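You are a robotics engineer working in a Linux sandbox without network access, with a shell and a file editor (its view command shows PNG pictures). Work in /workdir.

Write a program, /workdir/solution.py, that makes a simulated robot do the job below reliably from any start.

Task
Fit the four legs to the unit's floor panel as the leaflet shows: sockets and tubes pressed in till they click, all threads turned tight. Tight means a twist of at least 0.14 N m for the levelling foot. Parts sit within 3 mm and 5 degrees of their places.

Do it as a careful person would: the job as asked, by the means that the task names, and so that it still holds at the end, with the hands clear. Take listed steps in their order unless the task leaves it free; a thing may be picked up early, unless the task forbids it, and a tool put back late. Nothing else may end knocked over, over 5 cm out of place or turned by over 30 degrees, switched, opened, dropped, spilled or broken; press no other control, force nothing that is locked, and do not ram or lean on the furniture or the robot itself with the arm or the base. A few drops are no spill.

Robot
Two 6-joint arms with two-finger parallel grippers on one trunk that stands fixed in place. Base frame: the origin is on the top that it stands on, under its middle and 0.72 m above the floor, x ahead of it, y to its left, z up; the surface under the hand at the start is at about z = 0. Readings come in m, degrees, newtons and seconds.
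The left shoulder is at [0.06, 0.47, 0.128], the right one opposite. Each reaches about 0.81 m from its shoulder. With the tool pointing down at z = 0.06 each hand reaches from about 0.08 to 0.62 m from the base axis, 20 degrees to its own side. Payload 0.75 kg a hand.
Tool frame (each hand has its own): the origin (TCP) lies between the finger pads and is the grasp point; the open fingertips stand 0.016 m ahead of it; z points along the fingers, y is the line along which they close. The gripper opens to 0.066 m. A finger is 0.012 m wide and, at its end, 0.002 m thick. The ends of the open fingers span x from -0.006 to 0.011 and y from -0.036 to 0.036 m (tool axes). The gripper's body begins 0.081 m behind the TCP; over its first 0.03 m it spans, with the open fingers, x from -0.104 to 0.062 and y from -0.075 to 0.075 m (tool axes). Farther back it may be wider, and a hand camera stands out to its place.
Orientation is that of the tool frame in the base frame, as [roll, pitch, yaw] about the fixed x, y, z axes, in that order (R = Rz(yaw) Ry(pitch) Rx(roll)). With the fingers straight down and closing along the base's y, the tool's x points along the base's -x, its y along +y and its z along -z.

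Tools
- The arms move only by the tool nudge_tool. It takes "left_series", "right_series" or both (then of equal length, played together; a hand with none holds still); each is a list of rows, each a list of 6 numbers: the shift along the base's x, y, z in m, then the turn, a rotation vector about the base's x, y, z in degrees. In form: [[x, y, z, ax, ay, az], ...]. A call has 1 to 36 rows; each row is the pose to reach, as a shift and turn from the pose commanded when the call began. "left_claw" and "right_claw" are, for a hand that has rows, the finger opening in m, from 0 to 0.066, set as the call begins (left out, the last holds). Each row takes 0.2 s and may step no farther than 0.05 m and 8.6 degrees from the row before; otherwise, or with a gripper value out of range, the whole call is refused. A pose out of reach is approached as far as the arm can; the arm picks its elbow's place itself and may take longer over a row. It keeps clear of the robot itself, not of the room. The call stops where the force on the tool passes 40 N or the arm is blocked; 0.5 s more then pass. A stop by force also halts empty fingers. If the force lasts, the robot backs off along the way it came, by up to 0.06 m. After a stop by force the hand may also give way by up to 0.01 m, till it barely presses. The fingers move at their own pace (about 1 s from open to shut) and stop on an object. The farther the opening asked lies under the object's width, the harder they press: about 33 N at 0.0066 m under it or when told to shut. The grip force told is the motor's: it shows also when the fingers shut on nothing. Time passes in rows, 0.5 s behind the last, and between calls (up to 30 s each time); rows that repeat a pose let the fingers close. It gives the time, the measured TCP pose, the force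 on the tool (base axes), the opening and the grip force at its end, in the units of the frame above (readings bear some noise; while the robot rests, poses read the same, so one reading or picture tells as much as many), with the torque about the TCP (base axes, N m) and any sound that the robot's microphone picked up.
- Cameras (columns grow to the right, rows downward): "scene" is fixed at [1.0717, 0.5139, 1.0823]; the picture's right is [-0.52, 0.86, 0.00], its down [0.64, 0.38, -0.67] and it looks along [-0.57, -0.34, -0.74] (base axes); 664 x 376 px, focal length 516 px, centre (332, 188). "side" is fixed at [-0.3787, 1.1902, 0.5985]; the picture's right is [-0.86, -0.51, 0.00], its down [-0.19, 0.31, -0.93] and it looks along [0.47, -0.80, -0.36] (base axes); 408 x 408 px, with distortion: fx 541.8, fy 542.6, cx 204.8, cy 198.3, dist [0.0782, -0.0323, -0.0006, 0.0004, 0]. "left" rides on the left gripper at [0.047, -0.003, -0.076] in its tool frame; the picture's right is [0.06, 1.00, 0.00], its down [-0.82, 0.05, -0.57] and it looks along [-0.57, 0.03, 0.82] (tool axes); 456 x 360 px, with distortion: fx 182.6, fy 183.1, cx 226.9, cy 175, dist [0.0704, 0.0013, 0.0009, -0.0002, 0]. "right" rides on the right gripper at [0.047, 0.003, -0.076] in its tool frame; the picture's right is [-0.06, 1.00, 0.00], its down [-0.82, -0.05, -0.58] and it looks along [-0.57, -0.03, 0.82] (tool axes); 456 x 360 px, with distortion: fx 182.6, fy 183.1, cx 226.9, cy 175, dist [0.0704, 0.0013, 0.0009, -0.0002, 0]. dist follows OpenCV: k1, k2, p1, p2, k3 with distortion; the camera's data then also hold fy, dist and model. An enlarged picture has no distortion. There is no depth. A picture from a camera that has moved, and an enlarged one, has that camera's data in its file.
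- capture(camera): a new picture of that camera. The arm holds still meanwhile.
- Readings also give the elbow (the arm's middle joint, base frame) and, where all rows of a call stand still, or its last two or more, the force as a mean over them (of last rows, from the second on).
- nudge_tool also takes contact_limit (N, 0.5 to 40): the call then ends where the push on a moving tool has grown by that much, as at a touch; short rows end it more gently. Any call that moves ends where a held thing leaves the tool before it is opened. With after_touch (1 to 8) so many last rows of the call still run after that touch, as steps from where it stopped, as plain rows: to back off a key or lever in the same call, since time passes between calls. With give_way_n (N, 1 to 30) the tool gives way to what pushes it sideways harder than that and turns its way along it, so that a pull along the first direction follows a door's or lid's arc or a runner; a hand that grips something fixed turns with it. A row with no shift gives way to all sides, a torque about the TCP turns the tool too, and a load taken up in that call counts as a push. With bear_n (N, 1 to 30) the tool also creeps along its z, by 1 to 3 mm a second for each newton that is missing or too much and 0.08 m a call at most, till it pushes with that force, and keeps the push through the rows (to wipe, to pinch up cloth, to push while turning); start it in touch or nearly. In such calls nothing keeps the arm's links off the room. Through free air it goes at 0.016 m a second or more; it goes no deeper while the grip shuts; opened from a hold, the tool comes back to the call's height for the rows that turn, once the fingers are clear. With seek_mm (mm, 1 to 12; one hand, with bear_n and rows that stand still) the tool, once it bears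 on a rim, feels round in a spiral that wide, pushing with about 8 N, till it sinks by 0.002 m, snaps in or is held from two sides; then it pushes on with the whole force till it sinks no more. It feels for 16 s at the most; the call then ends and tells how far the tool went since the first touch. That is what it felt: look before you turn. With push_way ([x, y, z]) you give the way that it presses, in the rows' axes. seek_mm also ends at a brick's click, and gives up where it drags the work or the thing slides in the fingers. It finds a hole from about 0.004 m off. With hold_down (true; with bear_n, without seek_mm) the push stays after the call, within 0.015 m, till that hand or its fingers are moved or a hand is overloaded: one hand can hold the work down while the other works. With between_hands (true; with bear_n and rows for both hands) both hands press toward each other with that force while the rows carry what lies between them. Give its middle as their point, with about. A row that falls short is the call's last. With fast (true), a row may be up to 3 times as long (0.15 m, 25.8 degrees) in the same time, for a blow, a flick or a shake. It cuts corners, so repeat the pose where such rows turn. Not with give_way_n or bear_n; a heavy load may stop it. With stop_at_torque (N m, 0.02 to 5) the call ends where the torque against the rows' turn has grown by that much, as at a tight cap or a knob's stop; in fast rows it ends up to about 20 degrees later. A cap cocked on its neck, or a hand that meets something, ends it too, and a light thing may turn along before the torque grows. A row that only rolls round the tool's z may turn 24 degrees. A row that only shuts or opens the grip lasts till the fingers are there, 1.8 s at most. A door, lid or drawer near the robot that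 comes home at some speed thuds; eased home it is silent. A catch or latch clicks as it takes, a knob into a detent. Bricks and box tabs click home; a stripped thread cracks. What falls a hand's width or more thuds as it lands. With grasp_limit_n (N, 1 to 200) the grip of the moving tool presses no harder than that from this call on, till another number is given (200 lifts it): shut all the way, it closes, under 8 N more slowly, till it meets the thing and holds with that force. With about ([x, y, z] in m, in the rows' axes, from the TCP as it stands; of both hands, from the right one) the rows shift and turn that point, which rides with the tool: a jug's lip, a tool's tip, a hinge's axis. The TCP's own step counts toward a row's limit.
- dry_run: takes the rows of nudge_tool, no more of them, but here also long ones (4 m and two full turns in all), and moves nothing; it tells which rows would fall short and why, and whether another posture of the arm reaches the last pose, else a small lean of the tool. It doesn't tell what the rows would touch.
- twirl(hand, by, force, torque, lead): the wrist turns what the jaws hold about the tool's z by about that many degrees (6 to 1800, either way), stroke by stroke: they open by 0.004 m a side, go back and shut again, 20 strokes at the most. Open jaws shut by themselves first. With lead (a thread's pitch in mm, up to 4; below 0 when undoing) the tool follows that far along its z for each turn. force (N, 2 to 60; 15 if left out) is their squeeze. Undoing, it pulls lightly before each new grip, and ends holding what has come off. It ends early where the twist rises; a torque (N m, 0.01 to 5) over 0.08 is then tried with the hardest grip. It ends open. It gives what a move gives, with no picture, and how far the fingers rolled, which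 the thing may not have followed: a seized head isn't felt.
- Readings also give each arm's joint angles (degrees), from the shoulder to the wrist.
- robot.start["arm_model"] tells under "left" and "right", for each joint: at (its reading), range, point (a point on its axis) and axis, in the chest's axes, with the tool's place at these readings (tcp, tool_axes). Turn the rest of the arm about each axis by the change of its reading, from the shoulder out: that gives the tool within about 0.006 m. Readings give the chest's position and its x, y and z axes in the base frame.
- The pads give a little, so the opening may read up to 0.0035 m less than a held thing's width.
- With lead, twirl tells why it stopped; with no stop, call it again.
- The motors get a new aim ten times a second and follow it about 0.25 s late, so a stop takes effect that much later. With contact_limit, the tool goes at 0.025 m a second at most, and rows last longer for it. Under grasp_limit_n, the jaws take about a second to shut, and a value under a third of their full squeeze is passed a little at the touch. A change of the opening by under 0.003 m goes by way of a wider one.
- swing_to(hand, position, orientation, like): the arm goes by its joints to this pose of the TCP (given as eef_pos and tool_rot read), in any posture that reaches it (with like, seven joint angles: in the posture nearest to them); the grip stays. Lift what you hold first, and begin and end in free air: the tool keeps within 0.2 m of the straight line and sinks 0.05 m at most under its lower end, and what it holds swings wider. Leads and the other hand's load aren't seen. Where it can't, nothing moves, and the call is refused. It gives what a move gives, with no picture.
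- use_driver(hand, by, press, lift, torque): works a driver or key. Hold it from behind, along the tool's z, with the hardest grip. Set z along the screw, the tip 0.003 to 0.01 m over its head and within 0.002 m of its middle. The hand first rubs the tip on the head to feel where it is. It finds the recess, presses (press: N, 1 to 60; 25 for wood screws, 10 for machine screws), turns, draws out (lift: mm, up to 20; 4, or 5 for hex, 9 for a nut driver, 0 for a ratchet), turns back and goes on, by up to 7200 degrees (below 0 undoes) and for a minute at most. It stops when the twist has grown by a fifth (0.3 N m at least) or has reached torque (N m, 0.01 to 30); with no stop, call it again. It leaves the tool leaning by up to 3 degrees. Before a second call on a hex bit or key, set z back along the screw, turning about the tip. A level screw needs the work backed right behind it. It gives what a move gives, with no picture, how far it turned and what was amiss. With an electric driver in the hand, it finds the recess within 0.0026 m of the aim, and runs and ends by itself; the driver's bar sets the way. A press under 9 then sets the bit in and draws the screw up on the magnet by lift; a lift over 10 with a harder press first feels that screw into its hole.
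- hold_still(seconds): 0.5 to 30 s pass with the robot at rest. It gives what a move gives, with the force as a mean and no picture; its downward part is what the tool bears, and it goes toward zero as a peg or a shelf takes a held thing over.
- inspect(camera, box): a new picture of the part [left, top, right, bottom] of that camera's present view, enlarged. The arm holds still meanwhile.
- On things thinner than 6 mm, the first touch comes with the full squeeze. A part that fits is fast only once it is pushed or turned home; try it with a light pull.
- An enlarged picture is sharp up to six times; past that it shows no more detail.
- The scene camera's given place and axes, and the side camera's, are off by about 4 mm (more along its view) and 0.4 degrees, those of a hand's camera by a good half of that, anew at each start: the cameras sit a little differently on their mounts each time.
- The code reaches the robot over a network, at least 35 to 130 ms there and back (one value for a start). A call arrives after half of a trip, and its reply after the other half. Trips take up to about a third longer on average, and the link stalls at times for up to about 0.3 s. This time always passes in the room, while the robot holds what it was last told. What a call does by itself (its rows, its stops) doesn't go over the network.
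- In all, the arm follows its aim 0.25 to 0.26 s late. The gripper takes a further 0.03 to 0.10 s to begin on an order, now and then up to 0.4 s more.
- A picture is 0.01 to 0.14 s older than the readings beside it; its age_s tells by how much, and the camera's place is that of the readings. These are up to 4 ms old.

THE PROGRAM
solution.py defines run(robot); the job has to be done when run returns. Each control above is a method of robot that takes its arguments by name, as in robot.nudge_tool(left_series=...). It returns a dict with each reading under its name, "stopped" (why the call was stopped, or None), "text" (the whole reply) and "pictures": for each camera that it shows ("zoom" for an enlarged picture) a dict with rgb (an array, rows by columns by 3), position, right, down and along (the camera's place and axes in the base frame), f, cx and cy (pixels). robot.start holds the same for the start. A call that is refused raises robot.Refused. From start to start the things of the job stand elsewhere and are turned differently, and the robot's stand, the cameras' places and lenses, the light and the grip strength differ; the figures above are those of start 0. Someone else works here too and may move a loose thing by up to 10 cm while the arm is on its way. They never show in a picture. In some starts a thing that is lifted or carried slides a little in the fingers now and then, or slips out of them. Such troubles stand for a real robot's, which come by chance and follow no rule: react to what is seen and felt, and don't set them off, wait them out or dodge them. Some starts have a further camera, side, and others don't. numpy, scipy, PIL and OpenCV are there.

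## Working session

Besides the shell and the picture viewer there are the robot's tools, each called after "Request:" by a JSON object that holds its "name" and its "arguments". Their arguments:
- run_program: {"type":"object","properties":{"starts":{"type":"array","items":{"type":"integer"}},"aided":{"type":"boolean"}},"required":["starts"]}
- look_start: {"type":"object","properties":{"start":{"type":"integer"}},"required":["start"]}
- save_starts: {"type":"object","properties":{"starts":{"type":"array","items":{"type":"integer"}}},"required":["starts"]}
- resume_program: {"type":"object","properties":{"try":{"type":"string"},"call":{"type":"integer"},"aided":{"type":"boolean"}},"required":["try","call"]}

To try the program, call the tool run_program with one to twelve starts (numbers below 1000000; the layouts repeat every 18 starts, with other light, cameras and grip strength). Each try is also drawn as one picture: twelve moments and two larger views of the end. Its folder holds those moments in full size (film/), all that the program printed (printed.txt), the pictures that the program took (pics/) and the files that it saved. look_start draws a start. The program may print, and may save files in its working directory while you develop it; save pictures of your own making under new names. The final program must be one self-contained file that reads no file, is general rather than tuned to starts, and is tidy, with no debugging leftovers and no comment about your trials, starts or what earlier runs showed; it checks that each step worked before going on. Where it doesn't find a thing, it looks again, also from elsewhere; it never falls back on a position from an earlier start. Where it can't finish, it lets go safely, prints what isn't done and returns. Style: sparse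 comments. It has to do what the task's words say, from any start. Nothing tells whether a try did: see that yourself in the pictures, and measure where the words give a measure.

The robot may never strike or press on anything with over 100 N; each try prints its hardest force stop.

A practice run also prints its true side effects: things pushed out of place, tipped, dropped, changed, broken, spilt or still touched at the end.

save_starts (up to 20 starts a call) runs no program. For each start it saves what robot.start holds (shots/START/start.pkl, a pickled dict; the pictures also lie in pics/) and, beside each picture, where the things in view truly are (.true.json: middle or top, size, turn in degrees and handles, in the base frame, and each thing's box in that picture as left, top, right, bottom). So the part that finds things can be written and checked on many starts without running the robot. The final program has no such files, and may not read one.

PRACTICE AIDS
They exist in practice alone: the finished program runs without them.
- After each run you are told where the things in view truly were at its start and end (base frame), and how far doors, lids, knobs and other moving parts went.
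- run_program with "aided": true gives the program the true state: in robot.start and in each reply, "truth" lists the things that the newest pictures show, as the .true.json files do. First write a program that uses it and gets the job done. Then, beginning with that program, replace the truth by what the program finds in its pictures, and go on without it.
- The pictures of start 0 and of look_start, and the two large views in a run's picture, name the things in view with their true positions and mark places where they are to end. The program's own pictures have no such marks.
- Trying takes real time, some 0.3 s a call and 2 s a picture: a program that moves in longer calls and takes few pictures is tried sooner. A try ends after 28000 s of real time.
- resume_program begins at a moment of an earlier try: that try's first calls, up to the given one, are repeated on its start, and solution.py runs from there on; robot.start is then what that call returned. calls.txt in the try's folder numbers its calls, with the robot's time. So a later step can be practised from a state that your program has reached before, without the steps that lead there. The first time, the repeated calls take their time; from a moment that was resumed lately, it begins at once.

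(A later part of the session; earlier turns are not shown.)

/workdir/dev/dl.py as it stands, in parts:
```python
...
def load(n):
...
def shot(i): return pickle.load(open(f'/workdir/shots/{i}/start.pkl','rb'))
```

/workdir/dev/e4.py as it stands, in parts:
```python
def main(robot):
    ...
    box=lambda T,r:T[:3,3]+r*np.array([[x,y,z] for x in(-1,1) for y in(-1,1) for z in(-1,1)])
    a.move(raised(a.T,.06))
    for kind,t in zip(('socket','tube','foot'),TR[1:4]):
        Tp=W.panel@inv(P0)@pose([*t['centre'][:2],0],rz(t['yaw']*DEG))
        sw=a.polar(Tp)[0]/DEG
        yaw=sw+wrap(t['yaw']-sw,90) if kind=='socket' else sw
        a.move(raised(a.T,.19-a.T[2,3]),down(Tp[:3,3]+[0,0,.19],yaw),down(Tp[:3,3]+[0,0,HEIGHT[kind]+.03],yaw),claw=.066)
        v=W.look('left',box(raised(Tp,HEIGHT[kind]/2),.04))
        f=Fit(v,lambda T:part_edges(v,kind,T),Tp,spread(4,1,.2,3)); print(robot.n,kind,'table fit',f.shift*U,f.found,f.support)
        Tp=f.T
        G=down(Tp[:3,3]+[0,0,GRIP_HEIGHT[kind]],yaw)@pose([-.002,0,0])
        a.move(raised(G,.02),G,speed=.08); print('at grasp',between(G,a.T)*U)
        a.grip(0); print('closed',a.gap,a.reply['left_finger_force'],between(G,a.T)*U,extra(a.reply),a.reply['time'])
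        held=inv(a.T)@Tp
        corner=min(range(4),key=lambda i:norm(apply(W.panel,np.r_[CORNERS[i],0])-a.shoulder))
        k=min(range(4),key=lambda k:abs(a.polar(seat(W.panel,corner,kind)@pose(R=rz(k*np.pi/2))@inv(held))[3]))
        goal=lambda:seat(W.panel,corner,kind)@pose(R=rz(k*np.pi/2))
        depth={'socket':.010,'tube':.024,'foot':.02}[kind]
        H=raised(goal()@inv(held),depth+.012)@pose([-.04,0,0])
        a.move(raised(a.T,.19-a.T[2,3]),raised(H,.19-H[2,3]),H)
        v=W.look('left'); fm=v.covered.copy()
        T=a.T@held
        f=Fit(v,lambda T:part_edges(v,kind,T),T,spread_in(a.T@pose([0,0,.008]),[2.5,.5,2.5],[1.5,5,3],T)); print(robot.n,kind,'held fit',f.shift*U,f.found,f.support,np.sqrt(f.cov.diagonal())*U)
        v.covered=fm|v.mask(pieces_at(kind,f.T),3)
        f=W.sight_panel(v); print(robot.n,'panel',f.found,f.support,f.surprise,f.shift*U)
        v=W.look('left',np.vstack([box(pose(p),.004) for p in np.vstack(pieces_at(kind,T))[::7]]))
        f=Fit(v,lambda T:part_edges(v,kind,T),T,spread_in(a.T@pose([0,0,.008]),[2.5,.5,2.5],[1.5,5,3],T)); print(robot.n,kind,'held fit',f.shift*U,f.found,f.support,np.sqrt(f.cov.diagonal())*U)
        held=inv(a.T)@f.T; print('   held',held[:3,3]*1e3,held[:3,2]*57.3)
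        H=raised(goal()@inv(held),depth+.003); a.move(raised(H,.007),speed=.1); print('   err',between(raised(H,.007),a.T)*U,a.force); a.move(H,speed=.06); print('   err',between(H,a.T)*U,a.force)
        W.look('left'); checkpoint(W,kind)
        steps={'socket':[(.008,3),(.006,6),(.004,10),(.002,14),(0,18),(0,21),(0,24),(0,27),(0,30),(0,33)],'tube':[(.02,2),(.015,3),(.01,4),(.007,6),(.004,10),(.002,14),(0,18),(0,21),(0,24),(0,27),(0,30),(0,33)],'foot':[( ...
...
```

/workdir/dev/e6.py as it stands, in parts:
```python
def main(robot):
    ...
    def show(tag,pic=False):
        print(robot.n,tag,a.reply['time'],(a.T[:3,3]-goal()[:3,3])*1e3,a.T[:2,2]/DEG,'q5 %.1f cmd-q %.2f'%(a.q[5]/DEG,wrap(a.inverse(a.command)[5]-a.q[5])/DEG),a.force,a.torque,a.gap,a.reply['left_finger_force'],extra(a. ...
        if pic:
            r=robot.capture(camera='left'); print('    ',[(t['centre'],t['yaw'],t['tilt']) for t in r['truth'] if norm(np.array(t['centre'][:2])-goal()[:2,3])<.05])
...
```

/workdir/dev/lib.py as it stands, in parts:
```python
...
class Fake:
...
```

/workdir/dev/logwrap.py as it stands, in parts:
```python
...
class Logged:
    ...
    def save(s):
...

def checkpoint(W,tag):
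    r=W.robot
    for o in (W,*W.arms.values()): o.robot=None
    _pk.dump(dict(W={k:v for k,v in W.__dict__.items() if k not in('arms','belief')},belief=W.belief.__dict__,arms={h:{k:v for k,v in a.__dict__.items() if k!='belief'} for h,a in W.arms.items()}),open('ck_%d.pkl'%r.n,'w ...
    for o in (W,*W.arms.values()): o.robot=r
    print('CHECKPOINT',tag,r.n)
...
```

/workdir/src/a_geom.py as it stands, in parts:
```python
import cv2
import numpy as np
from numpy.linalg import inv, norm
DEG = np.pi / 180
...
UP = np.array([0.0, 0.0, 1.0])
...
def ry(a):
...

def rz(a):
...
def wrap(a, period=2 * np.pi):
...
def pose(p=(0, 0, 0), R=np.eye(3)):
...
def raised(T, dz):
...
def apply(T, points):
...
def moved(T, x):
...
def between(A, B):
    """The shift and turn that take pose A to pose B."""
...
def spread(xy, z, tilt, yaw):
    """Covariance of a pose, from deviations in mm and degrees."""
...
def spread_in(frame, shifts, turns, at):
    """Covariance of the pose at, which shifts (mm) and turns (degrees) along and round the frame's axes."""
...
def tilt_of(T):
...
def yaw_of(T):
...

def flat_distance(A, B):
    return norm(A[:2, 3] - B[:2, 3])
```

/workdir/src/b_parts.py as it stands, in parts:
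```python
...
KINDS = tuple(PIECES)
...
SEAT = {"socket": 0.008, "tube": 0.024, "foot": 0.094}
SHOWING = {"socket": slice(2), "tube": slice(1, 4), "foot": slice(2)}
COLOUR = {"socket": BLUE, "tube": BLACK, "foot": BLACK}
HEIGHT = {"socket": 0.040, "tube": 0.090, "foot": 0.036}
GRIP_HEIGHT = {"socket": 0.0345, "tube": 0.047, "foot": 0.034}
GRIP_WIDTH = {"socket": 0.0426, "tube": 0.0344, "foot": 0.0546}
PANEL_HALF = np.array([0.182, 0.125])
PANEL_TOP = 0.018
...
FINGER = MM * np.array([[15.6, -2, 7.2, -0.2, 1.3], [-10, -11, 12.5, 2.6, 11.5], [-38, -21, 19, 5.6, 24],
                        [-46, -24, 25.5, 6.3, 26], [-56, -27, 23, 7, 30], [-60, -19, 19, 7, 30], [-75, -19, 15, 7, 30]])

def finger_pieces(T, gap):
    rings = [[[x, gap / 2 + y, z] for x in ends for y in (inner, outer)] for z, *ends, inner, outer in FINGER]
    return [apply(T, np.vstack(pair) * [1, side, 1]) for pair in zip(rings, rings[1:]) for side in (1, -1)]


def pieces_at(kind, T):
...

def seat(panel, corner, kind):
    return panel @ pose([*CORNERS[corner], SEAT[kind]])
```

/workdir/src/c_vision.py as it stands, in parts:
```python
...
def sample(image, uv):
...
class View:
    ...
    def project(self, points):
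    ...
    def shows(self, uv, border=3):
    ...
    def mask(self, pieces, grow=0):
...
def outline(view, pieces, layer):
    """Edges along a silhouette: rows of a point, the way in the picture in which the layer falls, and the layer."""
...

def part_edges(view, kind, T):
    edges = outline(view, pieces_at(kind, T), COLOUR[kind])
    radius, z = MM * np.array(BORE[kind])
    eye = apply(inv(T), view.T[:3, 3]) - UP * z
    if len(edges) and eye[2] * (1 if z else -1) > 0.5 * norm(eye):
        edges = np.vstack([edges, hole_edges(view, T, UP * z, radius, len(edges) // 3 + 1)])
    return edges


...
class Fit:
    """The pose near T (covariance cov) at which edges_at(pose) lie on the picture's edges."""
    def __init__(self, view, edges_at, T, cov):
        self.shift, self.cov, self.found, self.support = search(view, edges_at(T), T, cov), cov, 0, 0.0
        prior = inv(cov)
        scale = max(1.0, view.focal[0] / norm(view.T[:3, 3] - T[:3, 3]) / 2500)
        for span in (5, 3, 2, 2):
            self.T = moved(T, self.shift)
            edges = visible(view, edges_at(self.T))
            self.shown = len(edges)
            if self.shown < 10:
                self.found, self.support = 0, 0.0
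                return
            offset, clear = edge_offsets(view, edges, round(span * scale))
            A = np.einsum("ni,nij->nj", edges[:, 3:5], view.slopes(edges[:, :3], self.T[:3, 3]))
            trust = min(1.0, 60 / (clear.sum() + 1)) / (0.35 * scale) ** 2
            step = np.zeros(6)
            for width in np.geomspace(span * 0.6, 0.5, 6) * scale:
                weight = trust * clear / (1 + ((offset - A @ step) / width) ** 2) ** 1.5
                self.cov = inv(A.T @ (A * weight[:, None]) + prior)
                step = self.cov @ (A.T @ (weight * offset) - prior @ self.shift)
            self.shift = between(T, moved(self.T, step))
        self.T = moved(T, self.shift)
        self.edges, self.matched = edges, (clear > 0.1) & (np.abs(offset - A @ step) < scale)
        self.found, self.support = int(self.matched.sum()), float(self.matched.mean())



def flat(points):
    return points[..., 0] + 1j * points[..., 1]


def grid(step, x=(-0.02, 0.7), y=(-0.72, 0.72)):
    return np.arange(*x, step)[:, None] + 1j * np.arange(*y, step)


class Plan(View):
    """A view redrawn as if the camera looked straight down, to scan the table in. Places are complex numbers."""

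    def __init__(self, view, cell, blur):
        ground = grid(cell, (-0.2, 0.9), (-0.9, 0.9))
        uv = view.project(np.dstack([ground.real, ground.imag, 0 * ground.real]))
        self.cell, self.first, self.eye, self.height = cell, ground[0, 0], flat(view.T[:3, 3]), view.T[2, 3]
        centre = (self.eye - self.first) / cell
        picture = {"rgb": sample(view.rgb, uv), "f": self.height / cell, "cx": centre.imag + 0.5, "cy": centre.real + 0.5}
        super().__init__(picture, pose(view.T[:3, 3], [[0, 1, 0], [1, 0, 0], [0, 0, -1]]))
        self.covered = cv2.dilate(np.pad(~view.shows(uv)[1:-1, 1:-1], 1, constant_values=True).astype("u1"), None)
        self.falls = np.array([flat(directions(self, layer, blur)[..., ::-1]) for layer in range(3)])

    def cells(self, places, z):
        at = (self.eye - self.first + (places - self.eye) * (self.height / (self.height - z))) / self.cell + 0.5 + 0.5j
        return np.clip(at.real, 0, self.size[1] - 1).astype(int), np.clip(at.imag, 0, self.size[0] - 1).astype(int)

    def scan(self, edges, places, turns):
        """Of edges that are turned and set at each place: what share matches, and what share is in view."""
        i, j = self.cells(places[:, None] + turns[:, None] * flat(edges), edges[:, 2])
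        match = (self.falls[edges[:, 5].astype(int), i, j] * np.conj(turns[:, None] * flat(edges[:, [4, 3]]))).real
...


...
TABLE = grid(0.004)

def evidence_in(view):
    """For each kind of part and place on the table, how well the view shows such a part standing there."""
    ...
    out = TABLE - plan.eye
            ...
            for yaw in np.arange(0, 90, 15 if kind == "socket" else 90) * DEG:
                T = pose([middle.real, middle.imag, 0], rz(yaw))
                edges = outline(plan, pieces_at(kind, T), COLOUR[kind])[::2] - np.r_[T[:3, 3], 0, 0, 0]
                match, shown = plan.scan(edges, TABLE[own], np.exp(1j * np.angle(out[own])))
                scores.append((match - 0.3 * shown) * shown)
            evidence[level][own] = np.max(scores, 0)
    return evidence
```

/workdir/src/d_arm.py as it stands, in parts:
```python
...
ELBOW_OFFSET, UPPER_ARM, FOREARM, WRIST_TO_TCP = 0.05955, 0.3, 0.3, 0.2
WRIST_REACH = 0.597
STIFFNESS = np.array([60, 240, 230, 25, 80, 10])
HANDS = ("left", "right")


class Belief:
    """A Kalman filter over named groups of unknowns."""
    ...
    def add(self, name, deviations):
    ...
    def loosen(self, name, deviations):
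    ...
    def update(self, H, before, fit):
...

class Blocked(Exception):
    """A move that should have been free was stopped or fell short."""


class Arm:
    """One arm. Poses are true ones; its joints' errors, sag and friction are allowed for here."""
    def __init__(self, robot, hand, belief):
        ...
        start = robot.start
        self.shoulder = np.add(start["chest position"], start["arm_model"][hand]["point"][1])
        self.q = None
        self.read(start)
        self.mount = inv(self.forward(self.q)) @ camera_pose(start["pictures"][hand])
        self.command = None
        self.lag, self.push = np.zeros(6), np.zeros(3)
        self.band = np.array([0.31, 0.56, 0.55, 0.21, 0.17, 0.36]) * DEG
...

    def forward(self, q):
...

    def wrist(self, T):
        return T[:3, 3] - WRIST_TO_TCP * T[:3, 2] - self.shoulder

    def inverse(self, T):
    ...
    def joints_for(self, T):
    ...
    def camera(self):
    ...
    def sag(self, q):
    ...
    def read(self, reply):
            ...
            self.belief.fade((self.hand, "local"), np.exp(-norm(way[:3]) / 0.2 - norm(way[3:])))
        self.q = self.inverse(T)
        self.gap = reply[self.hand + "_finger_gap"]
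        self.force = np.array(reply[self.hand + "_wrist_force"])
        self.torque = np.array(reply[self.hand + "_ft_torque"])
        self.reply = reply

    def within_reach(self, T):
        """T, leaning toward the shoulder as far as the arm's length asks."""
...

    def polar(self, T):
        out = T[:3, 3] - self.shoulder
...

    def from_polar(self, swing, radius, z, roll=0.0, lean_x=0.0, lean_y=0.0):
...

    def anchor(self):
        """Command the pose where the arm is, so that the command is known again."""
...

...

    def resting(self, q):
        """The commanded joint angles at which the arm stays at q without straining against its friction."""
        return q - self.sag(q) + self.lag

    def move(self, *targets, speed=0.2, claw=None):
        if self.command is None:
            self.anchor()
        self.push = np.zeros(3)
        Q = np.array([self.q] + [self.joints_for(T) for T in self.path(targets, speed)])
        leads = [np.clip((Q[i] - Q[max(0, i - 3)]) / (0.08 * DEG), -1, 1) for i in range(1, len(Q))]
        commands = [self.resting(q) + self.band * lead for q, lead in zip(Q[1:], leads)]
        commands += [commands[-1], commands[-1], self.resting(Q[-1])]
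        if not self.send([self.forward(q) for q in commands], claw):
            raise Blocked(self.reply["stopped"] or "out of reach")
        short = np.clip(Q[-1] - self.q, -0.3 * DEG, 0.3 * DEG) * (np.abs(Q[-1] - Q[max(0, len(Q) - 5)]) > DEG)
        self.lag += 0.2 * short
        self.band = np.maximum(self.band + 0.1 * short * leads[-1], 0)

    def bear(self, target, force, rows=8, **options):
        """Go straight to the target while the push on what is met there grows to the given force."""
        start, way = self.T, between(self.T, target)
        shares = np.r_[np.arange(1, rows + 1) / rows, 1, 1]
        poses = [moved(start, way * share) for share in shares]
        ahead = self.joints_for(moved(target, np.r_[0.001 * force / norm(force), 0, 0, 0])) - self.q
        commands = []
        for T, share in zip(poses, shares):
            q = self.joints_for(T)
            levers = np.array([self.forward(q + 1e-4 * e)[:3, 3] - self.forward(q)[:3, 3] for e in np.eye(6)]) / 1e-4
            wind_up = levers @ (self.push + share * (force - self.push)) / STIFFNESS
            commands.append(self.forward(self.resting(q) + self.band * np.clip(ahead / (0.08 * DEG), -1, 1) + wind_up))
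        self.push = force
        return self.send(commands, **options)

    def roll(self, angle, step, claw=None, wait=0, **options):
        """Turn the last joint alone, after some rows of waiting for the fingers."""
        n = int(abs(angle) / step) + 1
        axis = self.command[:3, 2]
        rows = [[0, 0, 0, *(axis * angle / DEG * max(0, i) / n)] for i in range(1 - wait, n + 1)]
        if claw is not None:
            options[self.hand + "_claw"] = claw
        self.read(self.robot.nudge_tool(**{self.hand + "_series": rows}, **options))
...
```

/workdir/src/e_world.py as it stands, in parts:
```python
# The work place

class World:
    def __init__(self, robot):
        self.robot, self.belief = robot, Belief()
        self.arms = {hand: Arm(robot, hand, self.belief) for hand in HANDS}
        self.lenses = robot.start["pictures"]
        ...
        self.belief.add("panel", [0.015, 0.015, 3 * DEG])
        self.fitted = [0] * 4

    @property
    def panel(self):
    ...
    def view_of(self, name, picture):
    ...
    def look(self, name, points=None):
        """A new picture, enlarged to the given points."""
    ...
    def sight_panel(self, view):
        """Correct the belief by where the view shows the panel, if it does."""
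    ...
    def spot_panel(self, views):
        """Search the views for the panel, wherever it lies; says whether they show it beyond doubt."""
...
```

```bash
cd /workdir; python3 - <<'E'
s=open('src/d_arm.py').read()
s=s.replace('WRIST_REACH = 0.597','WRIST_REACH = 0.6')
s=s.replace('HANDS = ("left", "right")','HANDS = ("left", "right")\nOPEN, FULL_GRIP = 0.066, 200')
s=s.replace('''class Blocked(Exception):
    """A move that should have been free was stopped or fell short."""
''','''class Setback(Exception):
    """A step did not work."""
''').replace('raise Blocked','raise Setback')
s=s.replace('''        self.shoulder = np.add(start["chest position"], start["arm_model"][hand]["point"][1])
        self.q = None
''','''        self.shoulder = np.add(start["chest position"], start["arm_model"][hand]["point"][1])
        self.signs = np.where([1, 0, 0, 1, 0, 1], np.sign(start["arm_model"][hand]["axis"][0][2]), 1)
        self.q = self.command = self.held = None
''').replace('''        self.command = None
        self.lag,''','''        self.lag,''')
s=s.replace('''    def wrist(self, T):''','''    def jacobian(self, q):
        T = self.forward(q)
        return np.array([between(T, self.forward(q + 1e-4 * e)) for e in np.eye(6)]).T / 1e-4

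    def wrist(self, T):''')
s=s.replace('''        self.q = self.inverse(T)
        self.gap = reply[self.hand + "_finger_gap"]
        self.force = np.array(reply[self.hand + "_wrist_force"])
        self.torque = np.array(reply[self.hand + "_ft_torque"])
        self.reply = reply
''','''        q = np.radians(np.delete(reply[self.hand + "_joint angles"], 2)) * self.signs
        weights = np.array([6, 6, 6, 1, 1, 1])
        J = self.jacobian(q) * weights[:, None]
        self.q = q + inv(J.T @ J + np.eye(6)) @ J.T @ (between(self.forward(q), T) * weights)
        self.gap, self.reply = reply[self.hand + "_finger_gap"], reply
''')
a=s.index('    def within_reach'); b=s.index('    def polar')
s=s[:a]+'''    def within_reach(self, T, held=np.eye(4)):
        """The hand's pose that puts what it holds at T, leaning toward the shoulder as far as the arm's length asks."""
        axis = np.cross(T[:3, 3] - self.shoulder, UP)
        for _ in range(180):
            if norm(self.wrist(T @ inv(held))) <= WRIST_REACH + 1e-6:
                break
            T = moved(T, np.r_[0, 0, 0, 0.25 * DEG * axis / norm(axis)])
        return T @ inv(held)

    def distance(self, T):
        return abs(flat(T[:3, 3] - self.shoulder))

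'''+s[b:]
a=s.index('    def anchor')
s=s[:a]+'''    def resting(self, q):
        """The commanded joint angles at which the arm stays at q without straining against its friction."""
        return q - self.sag(q) + self.lag

    def anchor(self):
        """Command the pose where the arm is, so that the command is known."""
        T = self.forward(self.resting(self.q))
        angles = np.arctan2(T[2, 1], T[2, 2]), -np.arcsin(T[2, 0]), yaw_of(T)
        self.read(self.robot.swing_to(hand=self.hand, position=T[:3, 3].tolist(), orientation=np.degrees(angles).tolist(),
                                      like=self.reply[self.hand + "_joint angles"]))
        self.command = T

    def nudge(self, rows, claw=None, **options):
        """Play rows; says whether all of them were played."""
        if claw is not None:
            options[self.hand + "_claw"] = claw
        self.read(self.robot.nudge_tool(**self.series(rows), **options))
        if self.reply["stopped"] or "out of reach" in self.reply["text"]:
            self.command = None
            return False
        if self.command is not None:
            self.command = moved(self.command, rows[-1])
        return True

    def series(self, rows):
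        return {self.hand + "_series": (np.array(rows) / [1, 1, 1, DEG, DEG, DEG]).tolist()}

    def send(self, joint_commands, claw=None):
        steps = [self.command]
        for T in map(self.forward, joint_commands):
            way = between(steps[-1], T)
            n = int(max(norm(way[:3]) / 0.048, norm(way[3:]) / (8.4 * DEG))) + 1
            steps += [moved(T, -way * i / n) for i in reversed(range(n))]
        del steps[0]
        while steps:
            rows = np.array([between(self.command, T) for T in steps[:36]])
            rows = rows[np.cumsum(norm(rows[:, 3:], axis=1) > 160 * DEG) == 0]
            if not self.nudge(rows, claw):
                raise Setback(f"the {self.hand} arm was stopped: {self.reply['stopped'] or 'out of reach'}")
            del steps[:len(rows)]

    def can_follow(self, targets):
        poses = self.path(targets, 0.2)
        poses = poses[::-(len(poses) // 36 + 1)][::-1]
        rows = [between(self.command, self.forward(self.resting(self.joints_for(T)))) for T in poses]
        return "fall short" not in self.robot.dry_run(**self.series(rows))["text"]

    def move(self, *targets, speed=0.2, claw=None):
        self.push = 0.0
        Q = np.array([self.q] + [self.joints_for(T) for T in self.path(targets, speed)])
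        leads = [np.clip((Q[i] - Q[max(0, i - 3)]) / (0.08 * DEG), -1, 1) for i in range(1, len(Q))]
        commands = [self.resting(q) + self.band * lead for q, lead in zip(Q[1:], leads)]
        self.send(commands + [commands[-1], commands[-1], self.resting(Q[-1])], claw)
        short = np.clip(Q[-1] - self.q, -0.3 * DEG, 0.3 * DEG) * (np.abs(Q[-1] - Q[max(0, len(Q) - 5)]) > DEG)
        self.lag += 0.2 * short
        self.band = np.maximum(self.band + 0.1 * short * leads[-1], 0)

    def settle(self, target, tolerance=0.0008):
        """Take out what the last move left of its sideways error."""
        aim = target
        for _ in range(3):
            if flat_distance(self.T, target) > tolerance:
                dbg('   settle', between(target, self.T)[:3] * 1e3)  #D
                self.move(aim, speed=0.05)
                aim = moved(aim, 0.7 * between(self.T, target))

    def bear(self, target, force, rows=3):
        """Go straight to the target while the downward push on what is met there grows to the given force."""
        start, way = self.T, between(self.T, target)
        lead = np.clip((self.joints_for(raised(target, -0.001)) - self.q) / (0.08 * DEG), -1, 1) * (force > 0)
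        commands = []
        for share in np.r_[np.arange(1, rows + 1) / rows, 1, 1]:
            q = self.joints_for(moved(start, way * share))
            wind_up = -self.jacobian(q)[2] * (self.push + share * (force - self.push)) / STIFFNESS
            commands.append(self.resting(q) + self.band * lead + wind_up)
        self.push = force
        self.send(commands)

    def roll(self, angle, step, pitch=0.0, **options):
        """Turn the last joint alone, following a thread; says whether it went all the way."""
        n = int(abs(angle) / step) + 1
        whole = np.kron([pitch * angle / (2 * np.pi), angle], self.command[:3, 2])
        return self.nudge([whole * (i + 1) / n for i in range(n)], **options)

    def grip(self, opening, force=FULL_GRIP):
        self.nudge([np.zeros(6)], opening, grasp_limit_n=force)

    def back_off(self, height):
        """Rise from wherever a stop has left the arm."""
        T = self.forward(self.q)
        way = between(T, self.within_reach(raised(T, height)))
        self.nudge([way * share for share in np.linspace(0.2, 1, 5)])
        self.anchor()
'''
open('src/d_arm.py','w').write(s)

s=open('src/c_vision.py').read()
s=s.replace('''def flat(points):
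    return points[..., 0] + 1j * points[..., 1]


''','').replace('''float(self.matched.mean())



''','''float(self.matched.mean())


def fit_part(view, kind, starts, cov):
    fits = [Fit(view, lambda T: part_edges(view, kind, T), start, cov) for start in starts]
    return max(fits, key=lambda fit: fit.support * (fit.found > 40))


''')
s=s.replace('''    def scan(self, edges, places, turns):''','''    def scan(self, edges, places, turns, floors=0.0):''').replace("flat(edges), edges[:, 2])","flat(edges), edges[:, 2] + floors)")
s=s.replace("def evidence_in(view):","def evidence_in(view, floors):").replace("np.exp(1j * np.angle(out[own])))","np.exp(1j * np.angle(out[own])), floors[own, None])")
s=s.replace('''    return evidence
''','''    return np.array([0.7 * cv2.dilate(layer, None) + 0.3 * layer for layer in evidence])
''')
open('src/c_vision.py','w').write(s)
s=open('src/a_geom.py').read()
s=s.replace('''def flat_distance''','''def flat(points):
    """Places on the table are complex numbers."""
    return points[..., 0] + 1j * points[..., 1]


def solid(places, z=0.0):
    return np.stack([places.real, places.imag, z + 0 * places.real], -1)


def flat_distance''')
open('src/a_geom.py','w').write(s)
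s=open('src/c_vision.py').read()
s=s.replace("np.dstack([ground.real, ground.imag, 0 * ground.real])","solid(ground)").replace("pose([middle.real, middle.imag, 0], rz(yaw))","pose(solid(middle), rz(yaw))").replace(" Places are complex numbers.","")
open('src/c_vision.py','w').write(s)

s=open('src/b_parts.py').read()
s=s.replace('''SHOWING =''','''ENTRY = {"socket": 0.010, "tube": 0.024, "foot": 0.020}
THREAD_LENGTH, PITCH = 0.013, 0.003
SHOWING =''')
s=s.replace('''

def finger_pieces''','''BODY = np.array([[x, y, -0.081] for x in np.linspace(-0.104, 0.062, 9) for y in np.linspace(-0.075, 0.075, 9)])

Part = namedtuple("Part", "kind T")


def finger_pieces''',1)
s=s.replace('''def seat(''','''def post_round(kind, T):
    """An upright cylinder that holds the part: its x, y, radius and top."""
    points = np.vstack(pieces_at(kind, T))
    middle = apply(T, UP * HEIGHT[kind] / 2)
    return [*middle[:2], np.abs(flat(points - middle)).max(), points[:, 2].max()]


def seat(''')
open('src/b_parts.py','w').write(s)
s=open('src/a_geom.py').read()
s=s.replace("import cv2\n","from collections import namedtuple\nfrom itertools import permutations, product\n\nimport cv2\n",1)
open('src/a_geom.py','w').write(s)

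s=open('src/e_world.py').read()
s=s.replace('''        self.fitted = [0] * 4
''','''        self.fitted, self.loose = [0] * 4, []
        self.clutter = np.zeros(TABLE.shape, "f4")
''')
s+='''
    def off_panel(self, places):
        return (np.abs(apply(inv(self.panel), solid(places))[..., :2]) - PANEL_HALF).max(-1)

    def standing(self, place):
        return pose(solid(place, PANEL_TOP * (self.off_panel(place) < 0)))

    def take_stock(self, views):
        """Renew the list of loose parts. Those that the views don't cover are taken to stand where they stood."""
        evidence = sum(evidence_in(view, PANEL_TOP * (self.off_panel(TABLE) < 0)) for view in views)
        for kind, T in self.loose:
            evidence[KINDS.index(kind)] += 0.35 * np.exp(-(np.abs(TABLE - flat(T[:3, 3])) / 0.02) ** 2)
        for corner in np.flatnonzero(self.fitted):
            evidence[:, np.abs(TABLE - flat(seat(self.panel, corner, "socket")[:3, 3])) < 0.045] = 0
        missing = [sum(count <= level for count in self.fitted) for level in range(len(KINDS))]
        self.loose = []
        while True:
            evidence[np.equal(missing, 0)] = 0
            level, i, j = np.unravel_index(evidence.argmax(), evidence.shape)
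            if evidence[level, i, j] < 0.22:
                return
            self.loose.append(Part(KINDS[level], self.standing(TABLE[i, j])))
            missing[level] -= 1
            evidence[:, np.abs(TABLE - TABLE[i, j]) < 0.038] = 0

    def map_clutter(self, views):
        """Mark where the table is hidden by other things than the job's."""
        off, bare = self.off_panel(TABLE), np.zeros(TABLE.shape, bool)
        for hand in HANDS:
            own = [(view, view.project(solid(TABLE))) for view in views if view.name == hand]
            colours = np.array([np.log(sample(view.rgb, uv) + 5) for view, uv in own])
            shown = np.array([view.shows(uv) for view, uv in own])
            colours -= np.median(colours[shown & (off > 0.02) & (off < 0.06)], 0)
            for alike in shown & (np.abs(colours.mean(-1) + 0.15) < 0.55) & (np.ptp(colours, axis=-1) < 0.2):
                bare |= cv2.morphologyEx(alike.astype("u1"), cv2.MORPH_OPEN, np.ones((9, 9))) > 0
        for part in self.loose:
            bare |= np.abs(TABLE - flat(part.T[:3, 3])) < 0.045
        hidden = cv2.morphologyEx((~bare & (off > 0.015)).astype("f4"), cv2.MORPH_OPEN, np.ones((4, 4)))
        self.clutter = cv2.GaussianBlur(hidden, (0, 0), 2)

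    def posts(self):
        """Upright cylinders round the parts and the robot's own feet."""
        legs = [Part(KINDS[count - 1], seat(self.panel, corner, KINDS[count - 1]))
                for corner, count in enumerate(self.fitted) if count]
        own = [TRUNK] + [[*arm.shoulder[:2], 0.05, arm.shoulder[2]] for arm in self.arms.values()]
        return np.array([post_round(*part) for part in self.loose + legs] + own)

    def crowding(self, posts, T):
        """How badly an open hand at T crowds the posts and the clutter."""
        fingers = np.array(finger_pieces(T, OPEN))
        points = np.vstack([*fingers, fingers[:, 1::2].mean(1), apply(T, BODY)])
        room = np.maximum(np.abs(flat(points)[:, None] - flat(posts)) - posts[:, 2], points[:, 2:] - posts[:, 3]).min(0)
        cells = (flat(points) - TABLE[0, 0]) / abs(TABLE[1, 0] - TABLE[0, 0])
        under = sample(self.clutter, np.c_[cells.imag, cells.real]) * (points[:, 2] < CLUTTER_TOP)
        return (np.clip(1 - room / 0.015, 0, 3) ** 2).sum() + 10 * under.mean()
'''
s=s.replace('''# The work place
''','''# The work place

TRUNK = [0, 0, 0.05, 0.12]
CLUTTER_TOP = 0.19

''')
open('src/e_world.py','w').write(s)
E
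cat > src/f_job.py <<'E'


# The job

ROLLS = np.arange(-150, 151, 15) * DEG
SURVEY = [(-70, 0.3, 0), (-60, 0.35, 0), (-50, 0.4, 0), (-40, 0.5, 0), (-10, 0.5, 0), (-10, 0.4, 0), (10, 0.25, 0),
          (30, 0.15, 10), (-10, 0.15, 10), (-90, 0.2, 10)]
CUBE = np.array(list(product((-1, 1), repeat=3)))


class Job(World):
    def __init__(self, robot):
        super().__init__(robot)
        self.active = self.unscrewed = None

    # Getting about

    def park(self, arm):
        self.travel(arm, arm.from_polar(0, 0.22, 0.26))

    def turn_to(self, arm):
        if self.active not in (None, arm):
            self.park(self.active)
        self.active = arm

    def above(self, arm, T):
        """T, raised till the hand and its load clear all parts."""
        top = HEIGHT["tube"] + (0, 0, 0.024, 0.04)[max(self.fitted)] + 0.03 * (self.unscrewed is not None)
        return raised(T, max(0, top + 0.025 + (0.045 if arm.held is None else arm.held[2, 3]) - T[2, 3]))

    def route(self, arm, target):
        ends = [self.above(arm, T) for T in (arm.T, target)]
        vias = [arm.from_polar(swing, np.clip(radius, 0.18, 0.48), *rest) for swing, radius, *rest in map(arm.polar, ends)]
        return [ends[0], *vias * int(flat_distance(*ends) > 0.1), ends[1], target]

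    def travel(self, arm, target, claw=None):
        arm.move(*self.route(arm, target), claw=claw)

    def others(self, T):
        posts = self.posts()
        return posts[np.abs(flat(posts) - flat(T[:3, 3])) > 0.025]

    def handiest(self, arm, options, T):
        """Of options (a cost and a list of poses) to work at T, the number of the best that the arm can follow."""
        posts = self.others(T)
        costs = np.array([cost + max(self.crowding(posts, hand) for hand in hands) + 0.1 * arm.polar(hands[0])[3] ** 2
                          for cost, hands in options])
        for i in np.argsort(costs)[:40]:
            first, *rest = options[i][1]
            if abs(arm.polar(first)[3]) < 160 * DEG and arm.can_follow(self.route(arm, first) + rest):
                dbg('   option', list(np.argsort(costs)).index(i), 'cost %.2f' % costs[i], 'polar', arm.polar(options[i][1][-1]) * [1 / DEG, 1, 1, 1 / DEG, 1 / DEG, 1 / DEG])  #D
                return i
        raise Setback(f"the {arm.hand} arm can't reach {T[:2, 3].round(2)}")

    # Finding things

    def glance(self, arm):
        view = self.look(arm.hand)
        view.panel = self.sight_panel(view)
        return view

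    def sweep(self, arm, shift=0):
        self.turn_to(arm)
        for swing, radius, lean in SURVEY:
            self.travel(arm, arm.from_polar(np.sign(arm.shoulder[1]) * (swing + shift) * DEG, radius, 0.28, 0, 0, lean * DEG))
            yield self.look(arm.hand)

    def find_panel(self):
        if self.spot_panel([self.look(name) for name in self.lenses]):
            return
        for arm in self.arms.values():
            for view in self.sweep(arm):
                if self.spot_panel([view] + [self.look(name) for name in self.fixed]):
                    return
        raise Setback("the panel was not found")

    def calibrate(self, arm):
        self.turn_to(arm)
        for roll, z in ((0, 0.2), (65, 0.17), (-65, 0.17)):
            swing, radius = arm.polar(self.panel)[:2]
            self.travel(arm, self.above(arm, arm.from_polar(swing, min(radius, 0.5), z, roll * DEG) @ pose([0.03, 0, 0])))
            if not self.glance(arm).panel.good:
                self.find_panel()

    def survey(self):
        views = []
        for arm in self.arms.values():
            self.calibrate(arm)
            for view in self.sweep(arm, shift=wrap(12 * self.surveys, 36)):
                self.sight_panel(view)
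                views.append(view)
        self.loose, self.surveys = [], self.surveys + 1
        self.take_stock(views)
        self.map_clutter(views)
        dbg('survey', [(p.kind[0], *p.T[:2, 3].round(3).tolist()) for p in self.loose]); cv2.imwrite('clutter.png', self.clutter[::-1, ::-1] * 255)  #D

    def nearest(self, kind, T, within):
        parts = [part for part in self.loose if part.kind == kind and flat_distance(part.T, T) < within]
        return min(parts, key=lambda part: flat_distance(part.T, T), default=None)

    def approach(self, arm, part):
        """Go over the part and find it anew, as it may have been moved."""
        for _ in range(4):
            grasp = self.grasp_for(arm, part)
            self.travel(arm, self.above(arm, grasp), OPEN)
            self.take_stock([self.glance(arm)])
            found = self.nearest(*part, 0.13) or self.look_around(arm, part)
            if flat_distance(found.T, part.T) < 0.02:
                return found, pose(found.T[:3, 3] - part.T[:3, 3]) @ grasp
            dbg('   moved', part.T[:3, 3], found.T[:3, 3])  #D
            part = found
        raise Setback(f"a {part.kind} does not stay where it is")

    def look_around(self, arm, part):
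        swing, radius = arm.polar(part.T)[:2]
        for out in (-0.08, 0.04):
            self.travel(arm, arm.from_polar(swing, np.clip(radius + out, 0.15, 0.5), 0.28, 0, 0, 5 * DEG))
            self.take_stock([self.glance(arm)])
            if self.nearest(*part, 0.13):
                return self.nearest(*part, 0.13)
        raise Setback(f"a {part.kind} is not where it was")

    # Choosing

    def assign(self, kind):
        """The part to fetch next, the arm to fetch it with, and its corner."""
        corners = [corner for corner in range(4) if self.fitted[corner] == KINDS.index(kind)]
        parts = [part for part in self.loose if part.kind == kind]

        def effort(arm, T, comfortable):
            return arm.distance(T) + (max(0, arm.distance(T) - comfortable) / 0.015) ** 2

        def errand(part, corner):
            return min(((effort(fetcher, part.T, 0.59) + effort(fitter, seat(self.panel, corner, kind), 0.55)
                         + 2 * (fetcher is not fitter), part, fetcher, corner, fitter)
                        for fetcher, fitter in product(self.arms.values(), repeat=2)), key=lambda choice: choice[0])

        plans = [list(map(errand, parts, order)) for order in permutations(corners, len(parts))]
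        plan = min(plans, key=lambda plan: sum(choice[0] for choice in plan))
        return min(plan, key=lambda choice: choice[0])[1:]

    def grasp_for(self, arm, part):
        swing, radius, z = arm.polar(part.T)[:3]
        options = []
        for roll, lean in product(ROLLS, np.array([0, -10, -20, -30]) * DEG):
            T = arm.within_reach(arm.from_polar(swing, radius, z + GRIP_HEIGHT[part.kind], roll) @ pose(R=ry(-lean)))
            options.append(((T[2, 1] / (2 * DEG)) ** 2 + abs(T[2, 0]) / (8 * DEG), [T]))
        return options[self.handiest(arm, options, part.T)][1][0]

    def handover_spot(self):
        """A free place, on the table or the panel, that both arms reach."""
        posts = np.vstack([self.posts(), [post_round("socket", seat(self.panel, corner, "socket")) for corner in range(4)]])
        room = (np.abs(TABLE[..., None] - flat(posts)) - posts[:, 2]).min(-1)
        cost = np.maximum(np.max([np.abs(TABLE - flat(arm.shoulder)) for arm in self.arms.values()], 0), 0.52)
        cost += 3 * np.maximum(0.07 - room, 0) - 0.1 * room + (np.abs(self.off_panel(TABLE)) < 0.04)
        return self.standing(TABLE.flat[np.argmin(cost + cv2.dilate(self.clutter, np.ones((21, 21))))])

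    # Handling

    def check_grip(self, arm, kind):
        if abs(arm.gap + 0.001 - GRIP_WIDTH[kind]) > 0.0065:
            raise Setback(f"the {kind} is not in the {arm.hand} hand")

    def pick(self, arm, part):
        self.turn_to(arm)
        (kind, T), grasp = self.approach(arm, part)
        arm.move(raised(grasp, HEIGHT[kind] + 0.03 - GRIP_HEIGHT[kind]))
        view = self.look(arm.hand, apply(T, CUBE * 0.045 + UP * HEIGHT[kind] / 2))
        starts = [T @ pose(R=rz(yaw * DEG)) for yaw in range(0, 90, 30 if kind == "socket" else 90)]
        fit = fit_part(view, kind, starts, spread(4, 3, 0.5, 10))
        dbg('   table fit', fit.shift * U, fit.found, '%.2f' % fit.support)  #D
        self.loose = [other for other in self.loose if other.T is not T]
        if fit.support < 0.6:
            raise Setback(f"what looked like a {kind} is none")
        grasp = arm.within_reach(pose(fit.T[:3, 3] - T[:3, 3]) @ grasp @ pose([-0.002, 0, 0]))
        self.loose.append(Part(kind, fit.T))
        arm.move(raised(grasp, arm.T[2, 3] - grasp[2, 3] - 0.005), grasp, speed=0.08)
        arm.settle(grasp, 0.002)
        arm.grip(0)
        dbg('   gripped', arm.gap, between(grasp, arm.T)[:3] * 1e3, arm.reply[arm.hand + '_finger_force'])  #D
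        self.check_grip(arm, kind)
        arm.held = inv(arm.T) @ self.loose.pop().T
        arm.held[1, 3] = 0

    def sight_held(self, arm, kind):
        """See how the part sits in the fingers, and where the panel is from here."""
        self.check_grip(arm, kind)
        view, T = self.look(arm.hand), arm.T @ arm.held
        for doubt in (1, 3):
            cov = spread_in(arm.T @ pose([0, 0, 0.008]), [2.5 * doubt, 0.5, 2.5 * doubt], [1.5, 5 * doubt, 3 * doubt], T)
            fit = fit_part(view, kind, [T], cov)
            dbg('   held fit', (inv(arm.T) @ fit.T)[:3, 3] * 1e3, (inv(arm.T) @ fit.T)[:2, 2] / DEG, fit.shift * U, fit.found, '%.2f' % fit.support, arm.gap)  #D
            if fit.support > 0.7:
                break
        if fit.support < 0.5:
            raise Setback(f"the {kind} can't be made out in the {arm.hand} hand")
        arm.held = inv(arm.T) @ fit.T
        view.covered |= view.mask(pieces_at(kind, fit.T), 3)
        return self.sight_panel(view).good

    def bring(self, arm, kind, place, entry):
        """Carry the part to just over place(), which it enters by that depth; gives the goal as turned to suit the hand."""
        options, turns = [], [pose(R=rz(yaw * DEG)) for yaw in range(0, 360, 90 if kind == "socket" else 15)]
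        for T in turns:
            over, down = (arm.within_reach(raised(place() @ T, dz), arm.held) for dz in (entry + 0.014, 0))
            beside = arm.within_reach(pose(-0.04 * over[:3, 0] * [1, 1, 0]) @ raised(place() @ T, entry + 0.014), arm.held)
            options.append((tilt_of(down @ arm.held) / DEG + tilt_of(beside @ arm.held) / (10 * DEG), [beside, over, down]))
        choice = self.handiest(arm, options, place())
        aimed_at = place()
        self.travel(arm, options[choice][1][0])
        if not self.sight_held(arm, kind) and entry:
            self.travel(arm, raised(self.above(arm, arm.T), 0.06))
            self.find_panel()
            raise Setback("the panel is not where it was")
        if flat_distance(place(), aimed_at) > 0.015:
            raise Setback("the panel is not where it was")
        goal = place() @ turns[choice]
        over, near = (arm.within_reach(raised(goal, entry + dz), arm.held) for dz in (0.011, 0.004))
        arm.move(over, speed=0.1)
        arm.move(near, speed=0.06)
        arm.settle(near)
        dbg('   near', between(near, arm.T) * U)  #D
        self.check_grip(arm, kind)
        return goal

    def lower(self, arm, goal, step, force):
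        """Push the part toward the goal by a step; gives the height that is left."""
        left = (arm.T @ arm.held - goal)[2, 3]
        arm.bear(arm.within_reach(raised(goal, left - step), arm.held), force, rows=3 + int(step / 0.004))
        dbg('   lower', force, between(goal, arm.T @ arm.held) * U, arm.reply[arm.hand + '_wrist_force'], arm.gap, extra(arm.reply))  #D
        return (arm.T @ arm.held - goal)[2, 3]

    def let_go(self, arm):
        arm.bear(arm.T, 0, rows=2)
        arm.grip(OPEN)
        arm.held = None

    def set_down(self, arm, kind, spot):
        goal = self.bring(arm, kind, lambda: spot, 0)
        self.lower(arm, goal, 0.005, 1)
        self.let_go(arm)
        self.loose.append(Part(kind, goal))

    def jostled(self):
        self.belief.loosen("panel", [0.002, 0.002, 0.7 * DEG])

    def press_in(self, arm, kind, corner):
        goal = self.bring(arm, kind, lambda: seat(self.panel, corner, kind), ENTRY[kind])
        self.jostled()
        left = self.lower(arm, goal, 0.009, 5)
        if left > ENTRY[kind] - 0.003:
            left = self.lower(arm, goal, 0.004, 10)
        if left > ENTRY[kind] - 0.0025:
            arm.bear(arm.T, 0)
            raise Setback(f"a {kind} does not go in")
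        if left > 0.008:
            left = self.lower(arm, goal, left - 0.004, 6)
        for force in (14, 20, 25, 30):
            if "heard: snap" not in arm.reply["text"]:
                left = self.lower(arm, goal, np.clip(left, 0.001, 0.004), force)
        clicked = "heard: snap" in arm.reply["text"]
        self.lower(arm, goal, 0.001, min(arm.push, 14))
        self.let_go(arm)
        arm.move(raised(arm.T, HEIGHT[kind] + 0.03 - GRIP_HEIGHT[kind]))
        T = self.sight_on_leg(arm, kind, corner, 0)
        if not clicked or abs(T[2, 3] - SEAT[kind]) > 0.003:
            self.loose.append(Part(kind, T))
            raise Setback(f"a {kind} did not click home")
        self.fitted[corner] += 1

    def sight_on_leg(self, arm, kind, corner, rise):
        """Where the newest part of a leg is, which is expected that much over its seat."""
        view = self.look(arm.hand)
        fingers, T = view.covered, raised(seat(self.panel, corner, kind), rise)
        view.covered = fingers | view.mask(pieces_at(kind, T), 12)
        sure = self.sight_panel(view).good
        view.covered, view.T = fingers, arm.camera()
        fit = Fit(view, lambda T: part_edges(view, kind, T, SHOWING[kind]), raised(seat(self.panel, corner, kind), rise),
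                  spread(1 if sure else 4, 4, 1, 1))
        dbg('   on leg', sure, between(seat(self.panel, corner, kind), fit.T) * U, fit.found, '%.2f' % fit.support)  #D
        if fit.support < 0.5:
            raise Setback(f"a {kind} is not on its leg")
        return fit.T

    def put_on(self, arm, corner):
        goal = self.bring(arm, "foot", lambda: seat(self.panel, corner, "foot"), ENTRY["foot"])
        self.jostled()
        left = self.lower(arm, goal, 0.011, 1)
        if left > THREAD_LENGTH + 0.002:
            left = self.lower(arm, goal, 0.003, 4)
        if left > THREAD_LENGTH + 0.003:
            arm.bear(arm.T, 0)
            raise Setback("a foot does not go onto its tube")
        self.let_go(arm)
        self.unscrewed = corner

    def stroke_range(self, arm, foot):
        """The widest range of rolls through which the hand can turn at the foot."""
        swing, radius, z = arm.polar(foot)[:3]
        for half in ROLLS[ROLLS > 20 * DEG][::-2]:
            hands = [arm.from_polar(swing, radius, z + GRIP_HEIGHT["foot"], roll) for roll in (half, -half)]
            if arm.can_follow(hands):
                return half
        raise Setback("there is no room to turn a foot")

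    def screw_tight(self, arm, corner):
        half = self.stroke_range(arm, seat(self.panel, corner, "foot"))
        rise, home, idle = THREAD_LENGTH, False, 0

        def hand_at(foot, dz=0.0):
            swing, radius, z = arm.polar(foot)[:3]
            return arm.within_reach(arm.from_polar(swing, radius, z + GRIP_HEIGHT["foot"] + dz, half))

        start = hand_at(seat(self.panel, corner, "foot"), rise + 0.005)
        arm.move(*(self.route(arm, start) if flat_distance(arm.T, start) > 0.004 else [start]))
        for _ in range(6 + int(6 * np.pi / half)):
            foot = self.sight_on_leg(arm, "foot", corner, rise)
            rise = foot[2, 3] - SEAT["foot"]
            arm.move(hand_at(foot), speed=0.06)
            arm.settle(hand_at(foot), 0.001)
            arm.grip(0, 12 + 4 * idle)
            self.check_grip(arm, "foot")
            self.jostled()
            before, gripped = arm.q[5], arm.T
            if home and rise < 0.004:
                free = arm.roll(15 * DEG, DEG, stop_at_torque=0.22)
            else:
                home, free = False, arm.roll(2 * half, 15 * DEG, PITCH, stop_at_torque=0.15)
            turned = arm.q[5] - before
            dbg('   stroke %.0f' % (turned / DEG), free, between(hand_at(foot), gripped)[:3] * 1e3, between(hand_at(foot), arm.T)[:3] * 1e3, arm.reply[arm.hand + '_wrist_force'], arm.reply[arm.hand + '_ft_torque'], arm.gap, [x[:60] for x in extra(arm.reply)])  #D
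            tight = not free and "torque" in (arm.reply["stopped"] or "")
            arm.grip(OPEN)
            if free:
                arm.roll(-turned, 20 * DEG, -PITCH / 2)
            else:
                arm.back_off(0.025)
            if home and tight:
                break
            home, idle = tight, idle + (free and rise < 0.001)
            rise = max(0, rise - PITCH * turned / (2 * np.pi))
        else:
            raise Setback("a foot does not get tight")
        top = hand_at(foot, HEIGHT["foot"] + FINGER[0, 0] - GRIP_HEIGHT["foot"])
        arm.move(raised(top, 0.006), speed=0.06, claw=0.02)
        arm.bear(raised(top, -0.001), 16, rows=5)
        arm.move(raised(top, 0.015), speed=0.06, claw=OPEN)
        if abs(self.sight_on_leg(arm, "foot", corner, 0)[2, 3] - SEAT["foot"]) > 0.003:
            raise Setback("a foot is tight but not home")
        self.fitted[corner] += 1
        self.unscrewed = None

    def advance(self):
        """Fit the next part, going on from whatever has been done toward it."""
        kind = KINDS[min(self.fitted)]
        if self.unscrewed is not None:
            return self.screw_tight(self.active, self.unscrewed)
        if self.active is None or self.active.held is None:
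            if not any(part.kind == kind for part in self.loose):
                self.survey()
            if not any(part.kind == kind for part in self.loose):
                raise Setback(f"no {kind} was found")
            part, fetcher, self.corner, self.fitter = self.assign(kind)
            mark(self, kind, part.T[:2, 3], fetcher.hand, self.corner, self.fitter.hand)  #D
            self.pick(fetcher, part)
        if self.active is not self.fitter:
            self.set_down(self.active, kind, self.handover_spot())
        elif kind == "foot":
            self.put_on(self.active, self.corner)
        else:
            self.press_in(self.active, kind, self.corner)

    def recover(self):
        for arm in self.arms.values():
            if arm.held is not None and arm.gap < 0.01:
                arm.held = None
            if arm.held is None and arm.gap < OPEN - 0.003:
                arm.grip(OPEN)
            if arm.command is None:
                arm.back_off(0.03)
        self.jostled()

    def work(self):
        self.surveys = 0
        found = self.spot_panel([self.view_of(*camera) for camera in self.lenses.items()])
        for arm in self.arms.values():
            arm.anchor()
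            self.park(arm)
        if not found:
            self.find_panel()
        self.go_on()

    def go_on(self):
        setbacks = 0
        while min(self.fitted) < len(KINDS) and setbacks < 4:
            done = sum(self.fitted)
            try:
                self.advance()
            except (Setback, self.robot.Refused) as trouble:
                print("Setback:", trouble)
                setbacks += 1
                self.recover()
            if sum(self.fitted) > done:
                setbacks = 0
        self.park(self.active)
        print(self.fitted)


def run(robot):
    Job(robot).work()
E
python3 - <<'E'
s=open('/workdir/src/c_vision.py').read()
s=s.replace('''def part_edges(view, kind, T):
    edges = outline(view, pieces_at(kind, T), COLOUR[kind])''','''def part_edges(view, kind, T, showing=slice(None)):
    edges = outline(view, pieces_at(kind, T)[showing], COLOUR[kind])''')
open('/workdir/src/c_vision.py','w').write(s)
s=open('/workdir/dev/logwrap.py').read()
s=s[:s.index('def checkpoint')]+'''
np.set_printoptions(precision=2,suppress=True,linewidth=200)
U=np.array([1e3]*3+[180/np.pi]*3)
def extra(r): return [l for l in r['text'].split('\\n') if not l.startswith(('time','left_','right_','chest','stops so')) and 'joints allow' not in l]
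_R=[None]; _print=print
def dbg(*a):
    with open('dbg.txt','a') as f: _print(_R[0].n,*a,file=f)
def print(*a):
    _print(_R[0].n,*a); dbg('!!',*a)
def _enc(W,v):
    if isinstance(v,Arm): return ('@arm',v.hand)
    if isinstance(v,Part): return ('@part',*v)
    if isinstance(v,list): return [_enc(W,x) for x in v]
    return v
def _dec(W,v):
    if isinstance(v,tuple) and len(v) and isinstance(v[0],str) and v[0]=='@arm': return W.arms[v[1]]
    if isinstance(v,tuple) and len(v) and isinstance(v[0],str) and v[0]=='@part': return Part(*v[1:])
    if isinstance(v,list): return [_dec(W,x) for x in v]
    return v
def mark(W,*a):
    _pk.dump(dict(W={k:_enc(W,v) for k,v in W.__dict__.items() if k not in('arms','belief','robot','lenses')},belief=W.belief.__dict__,arms={h:{k:v for k,v in a.__dict__.items() if k not in('belief','robot')} for h,a in W.arms.items()}),open('ck_%d.pkl'%W.robot.n,'wb'))
    _pk.dump(W.lenses,open('lenses.pkl','wb'))
    dbg('CK',*a,'t=%.0f wall=%.0f'%(max(x.reply['time'] for x in W.arms.values()),_tm.time()-W.robot.t0))
def restore(robot,d,n):
    path='/workdir/runs/%s/'%d; d=_pk.load(open(path+'ck_%d.pkl'%n,'rb')); W=Job.__new__(Job); W.belief=Belief(); W.belief.__dict__.update(d['belief']); W.arms={}
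    for h,v in d['arms'].items():
        a=W.arms[h]=Arm.__new__(Arm); a.__dict__.update(v); a.belief=W.belief; a.robot=robot
    W.__dict__.update({k:_dec(W,v) for k,v in d['W'].items()}); W.lenses=_pk.load(open(path+'lenses.pkl','rb'))
    W.robot=robot; robot.n=n
    return W
_sp=World.sight_panel
def _sight(s,view):
    f=_sp(s,view)
    if f.shown>70 and (not f.good or f.surprise>3.2): dbg('   panel?',view.name,f.good,f.found,'%.2f %.1f'%(f.support,f.surprise),f.shift*U)
    return f
World.sight_panel=_sight
main=run
def run(robot):
    robot=_R[0]=Logged(robot); robot.t0=_tm.time()
    try: main(robot)
    finally: robot.save(); dbg('END wall=%.0f'%(_tm.time()-robot.t0))
'''
open('/workdir/dev/logwrap.py','w').write(s)
E
cat > build.sh <<'E'
#!/bin/bash
# build.sh [final | extra files]
cd /workdir
if [ "$1" = final ]; then cat src/*.py | grep -v '#D$' > solution.py; else cat src/*.py dev/logwrap.py "$@" > solution.py; fi
python3 -c "import solution"
E
chmod +x build.sh; ./build.sh; cd dev; python3 - <<'E'
from lib import *
W=Job(Fake(shot(0))); a=W.arms['left']
T=a.from_polar(0,.15,.03,0)@pose(R=ry(20*DEG)); print(T[:3,2])
E
```

```text
[-0.342  0.    -0.94 ]
```

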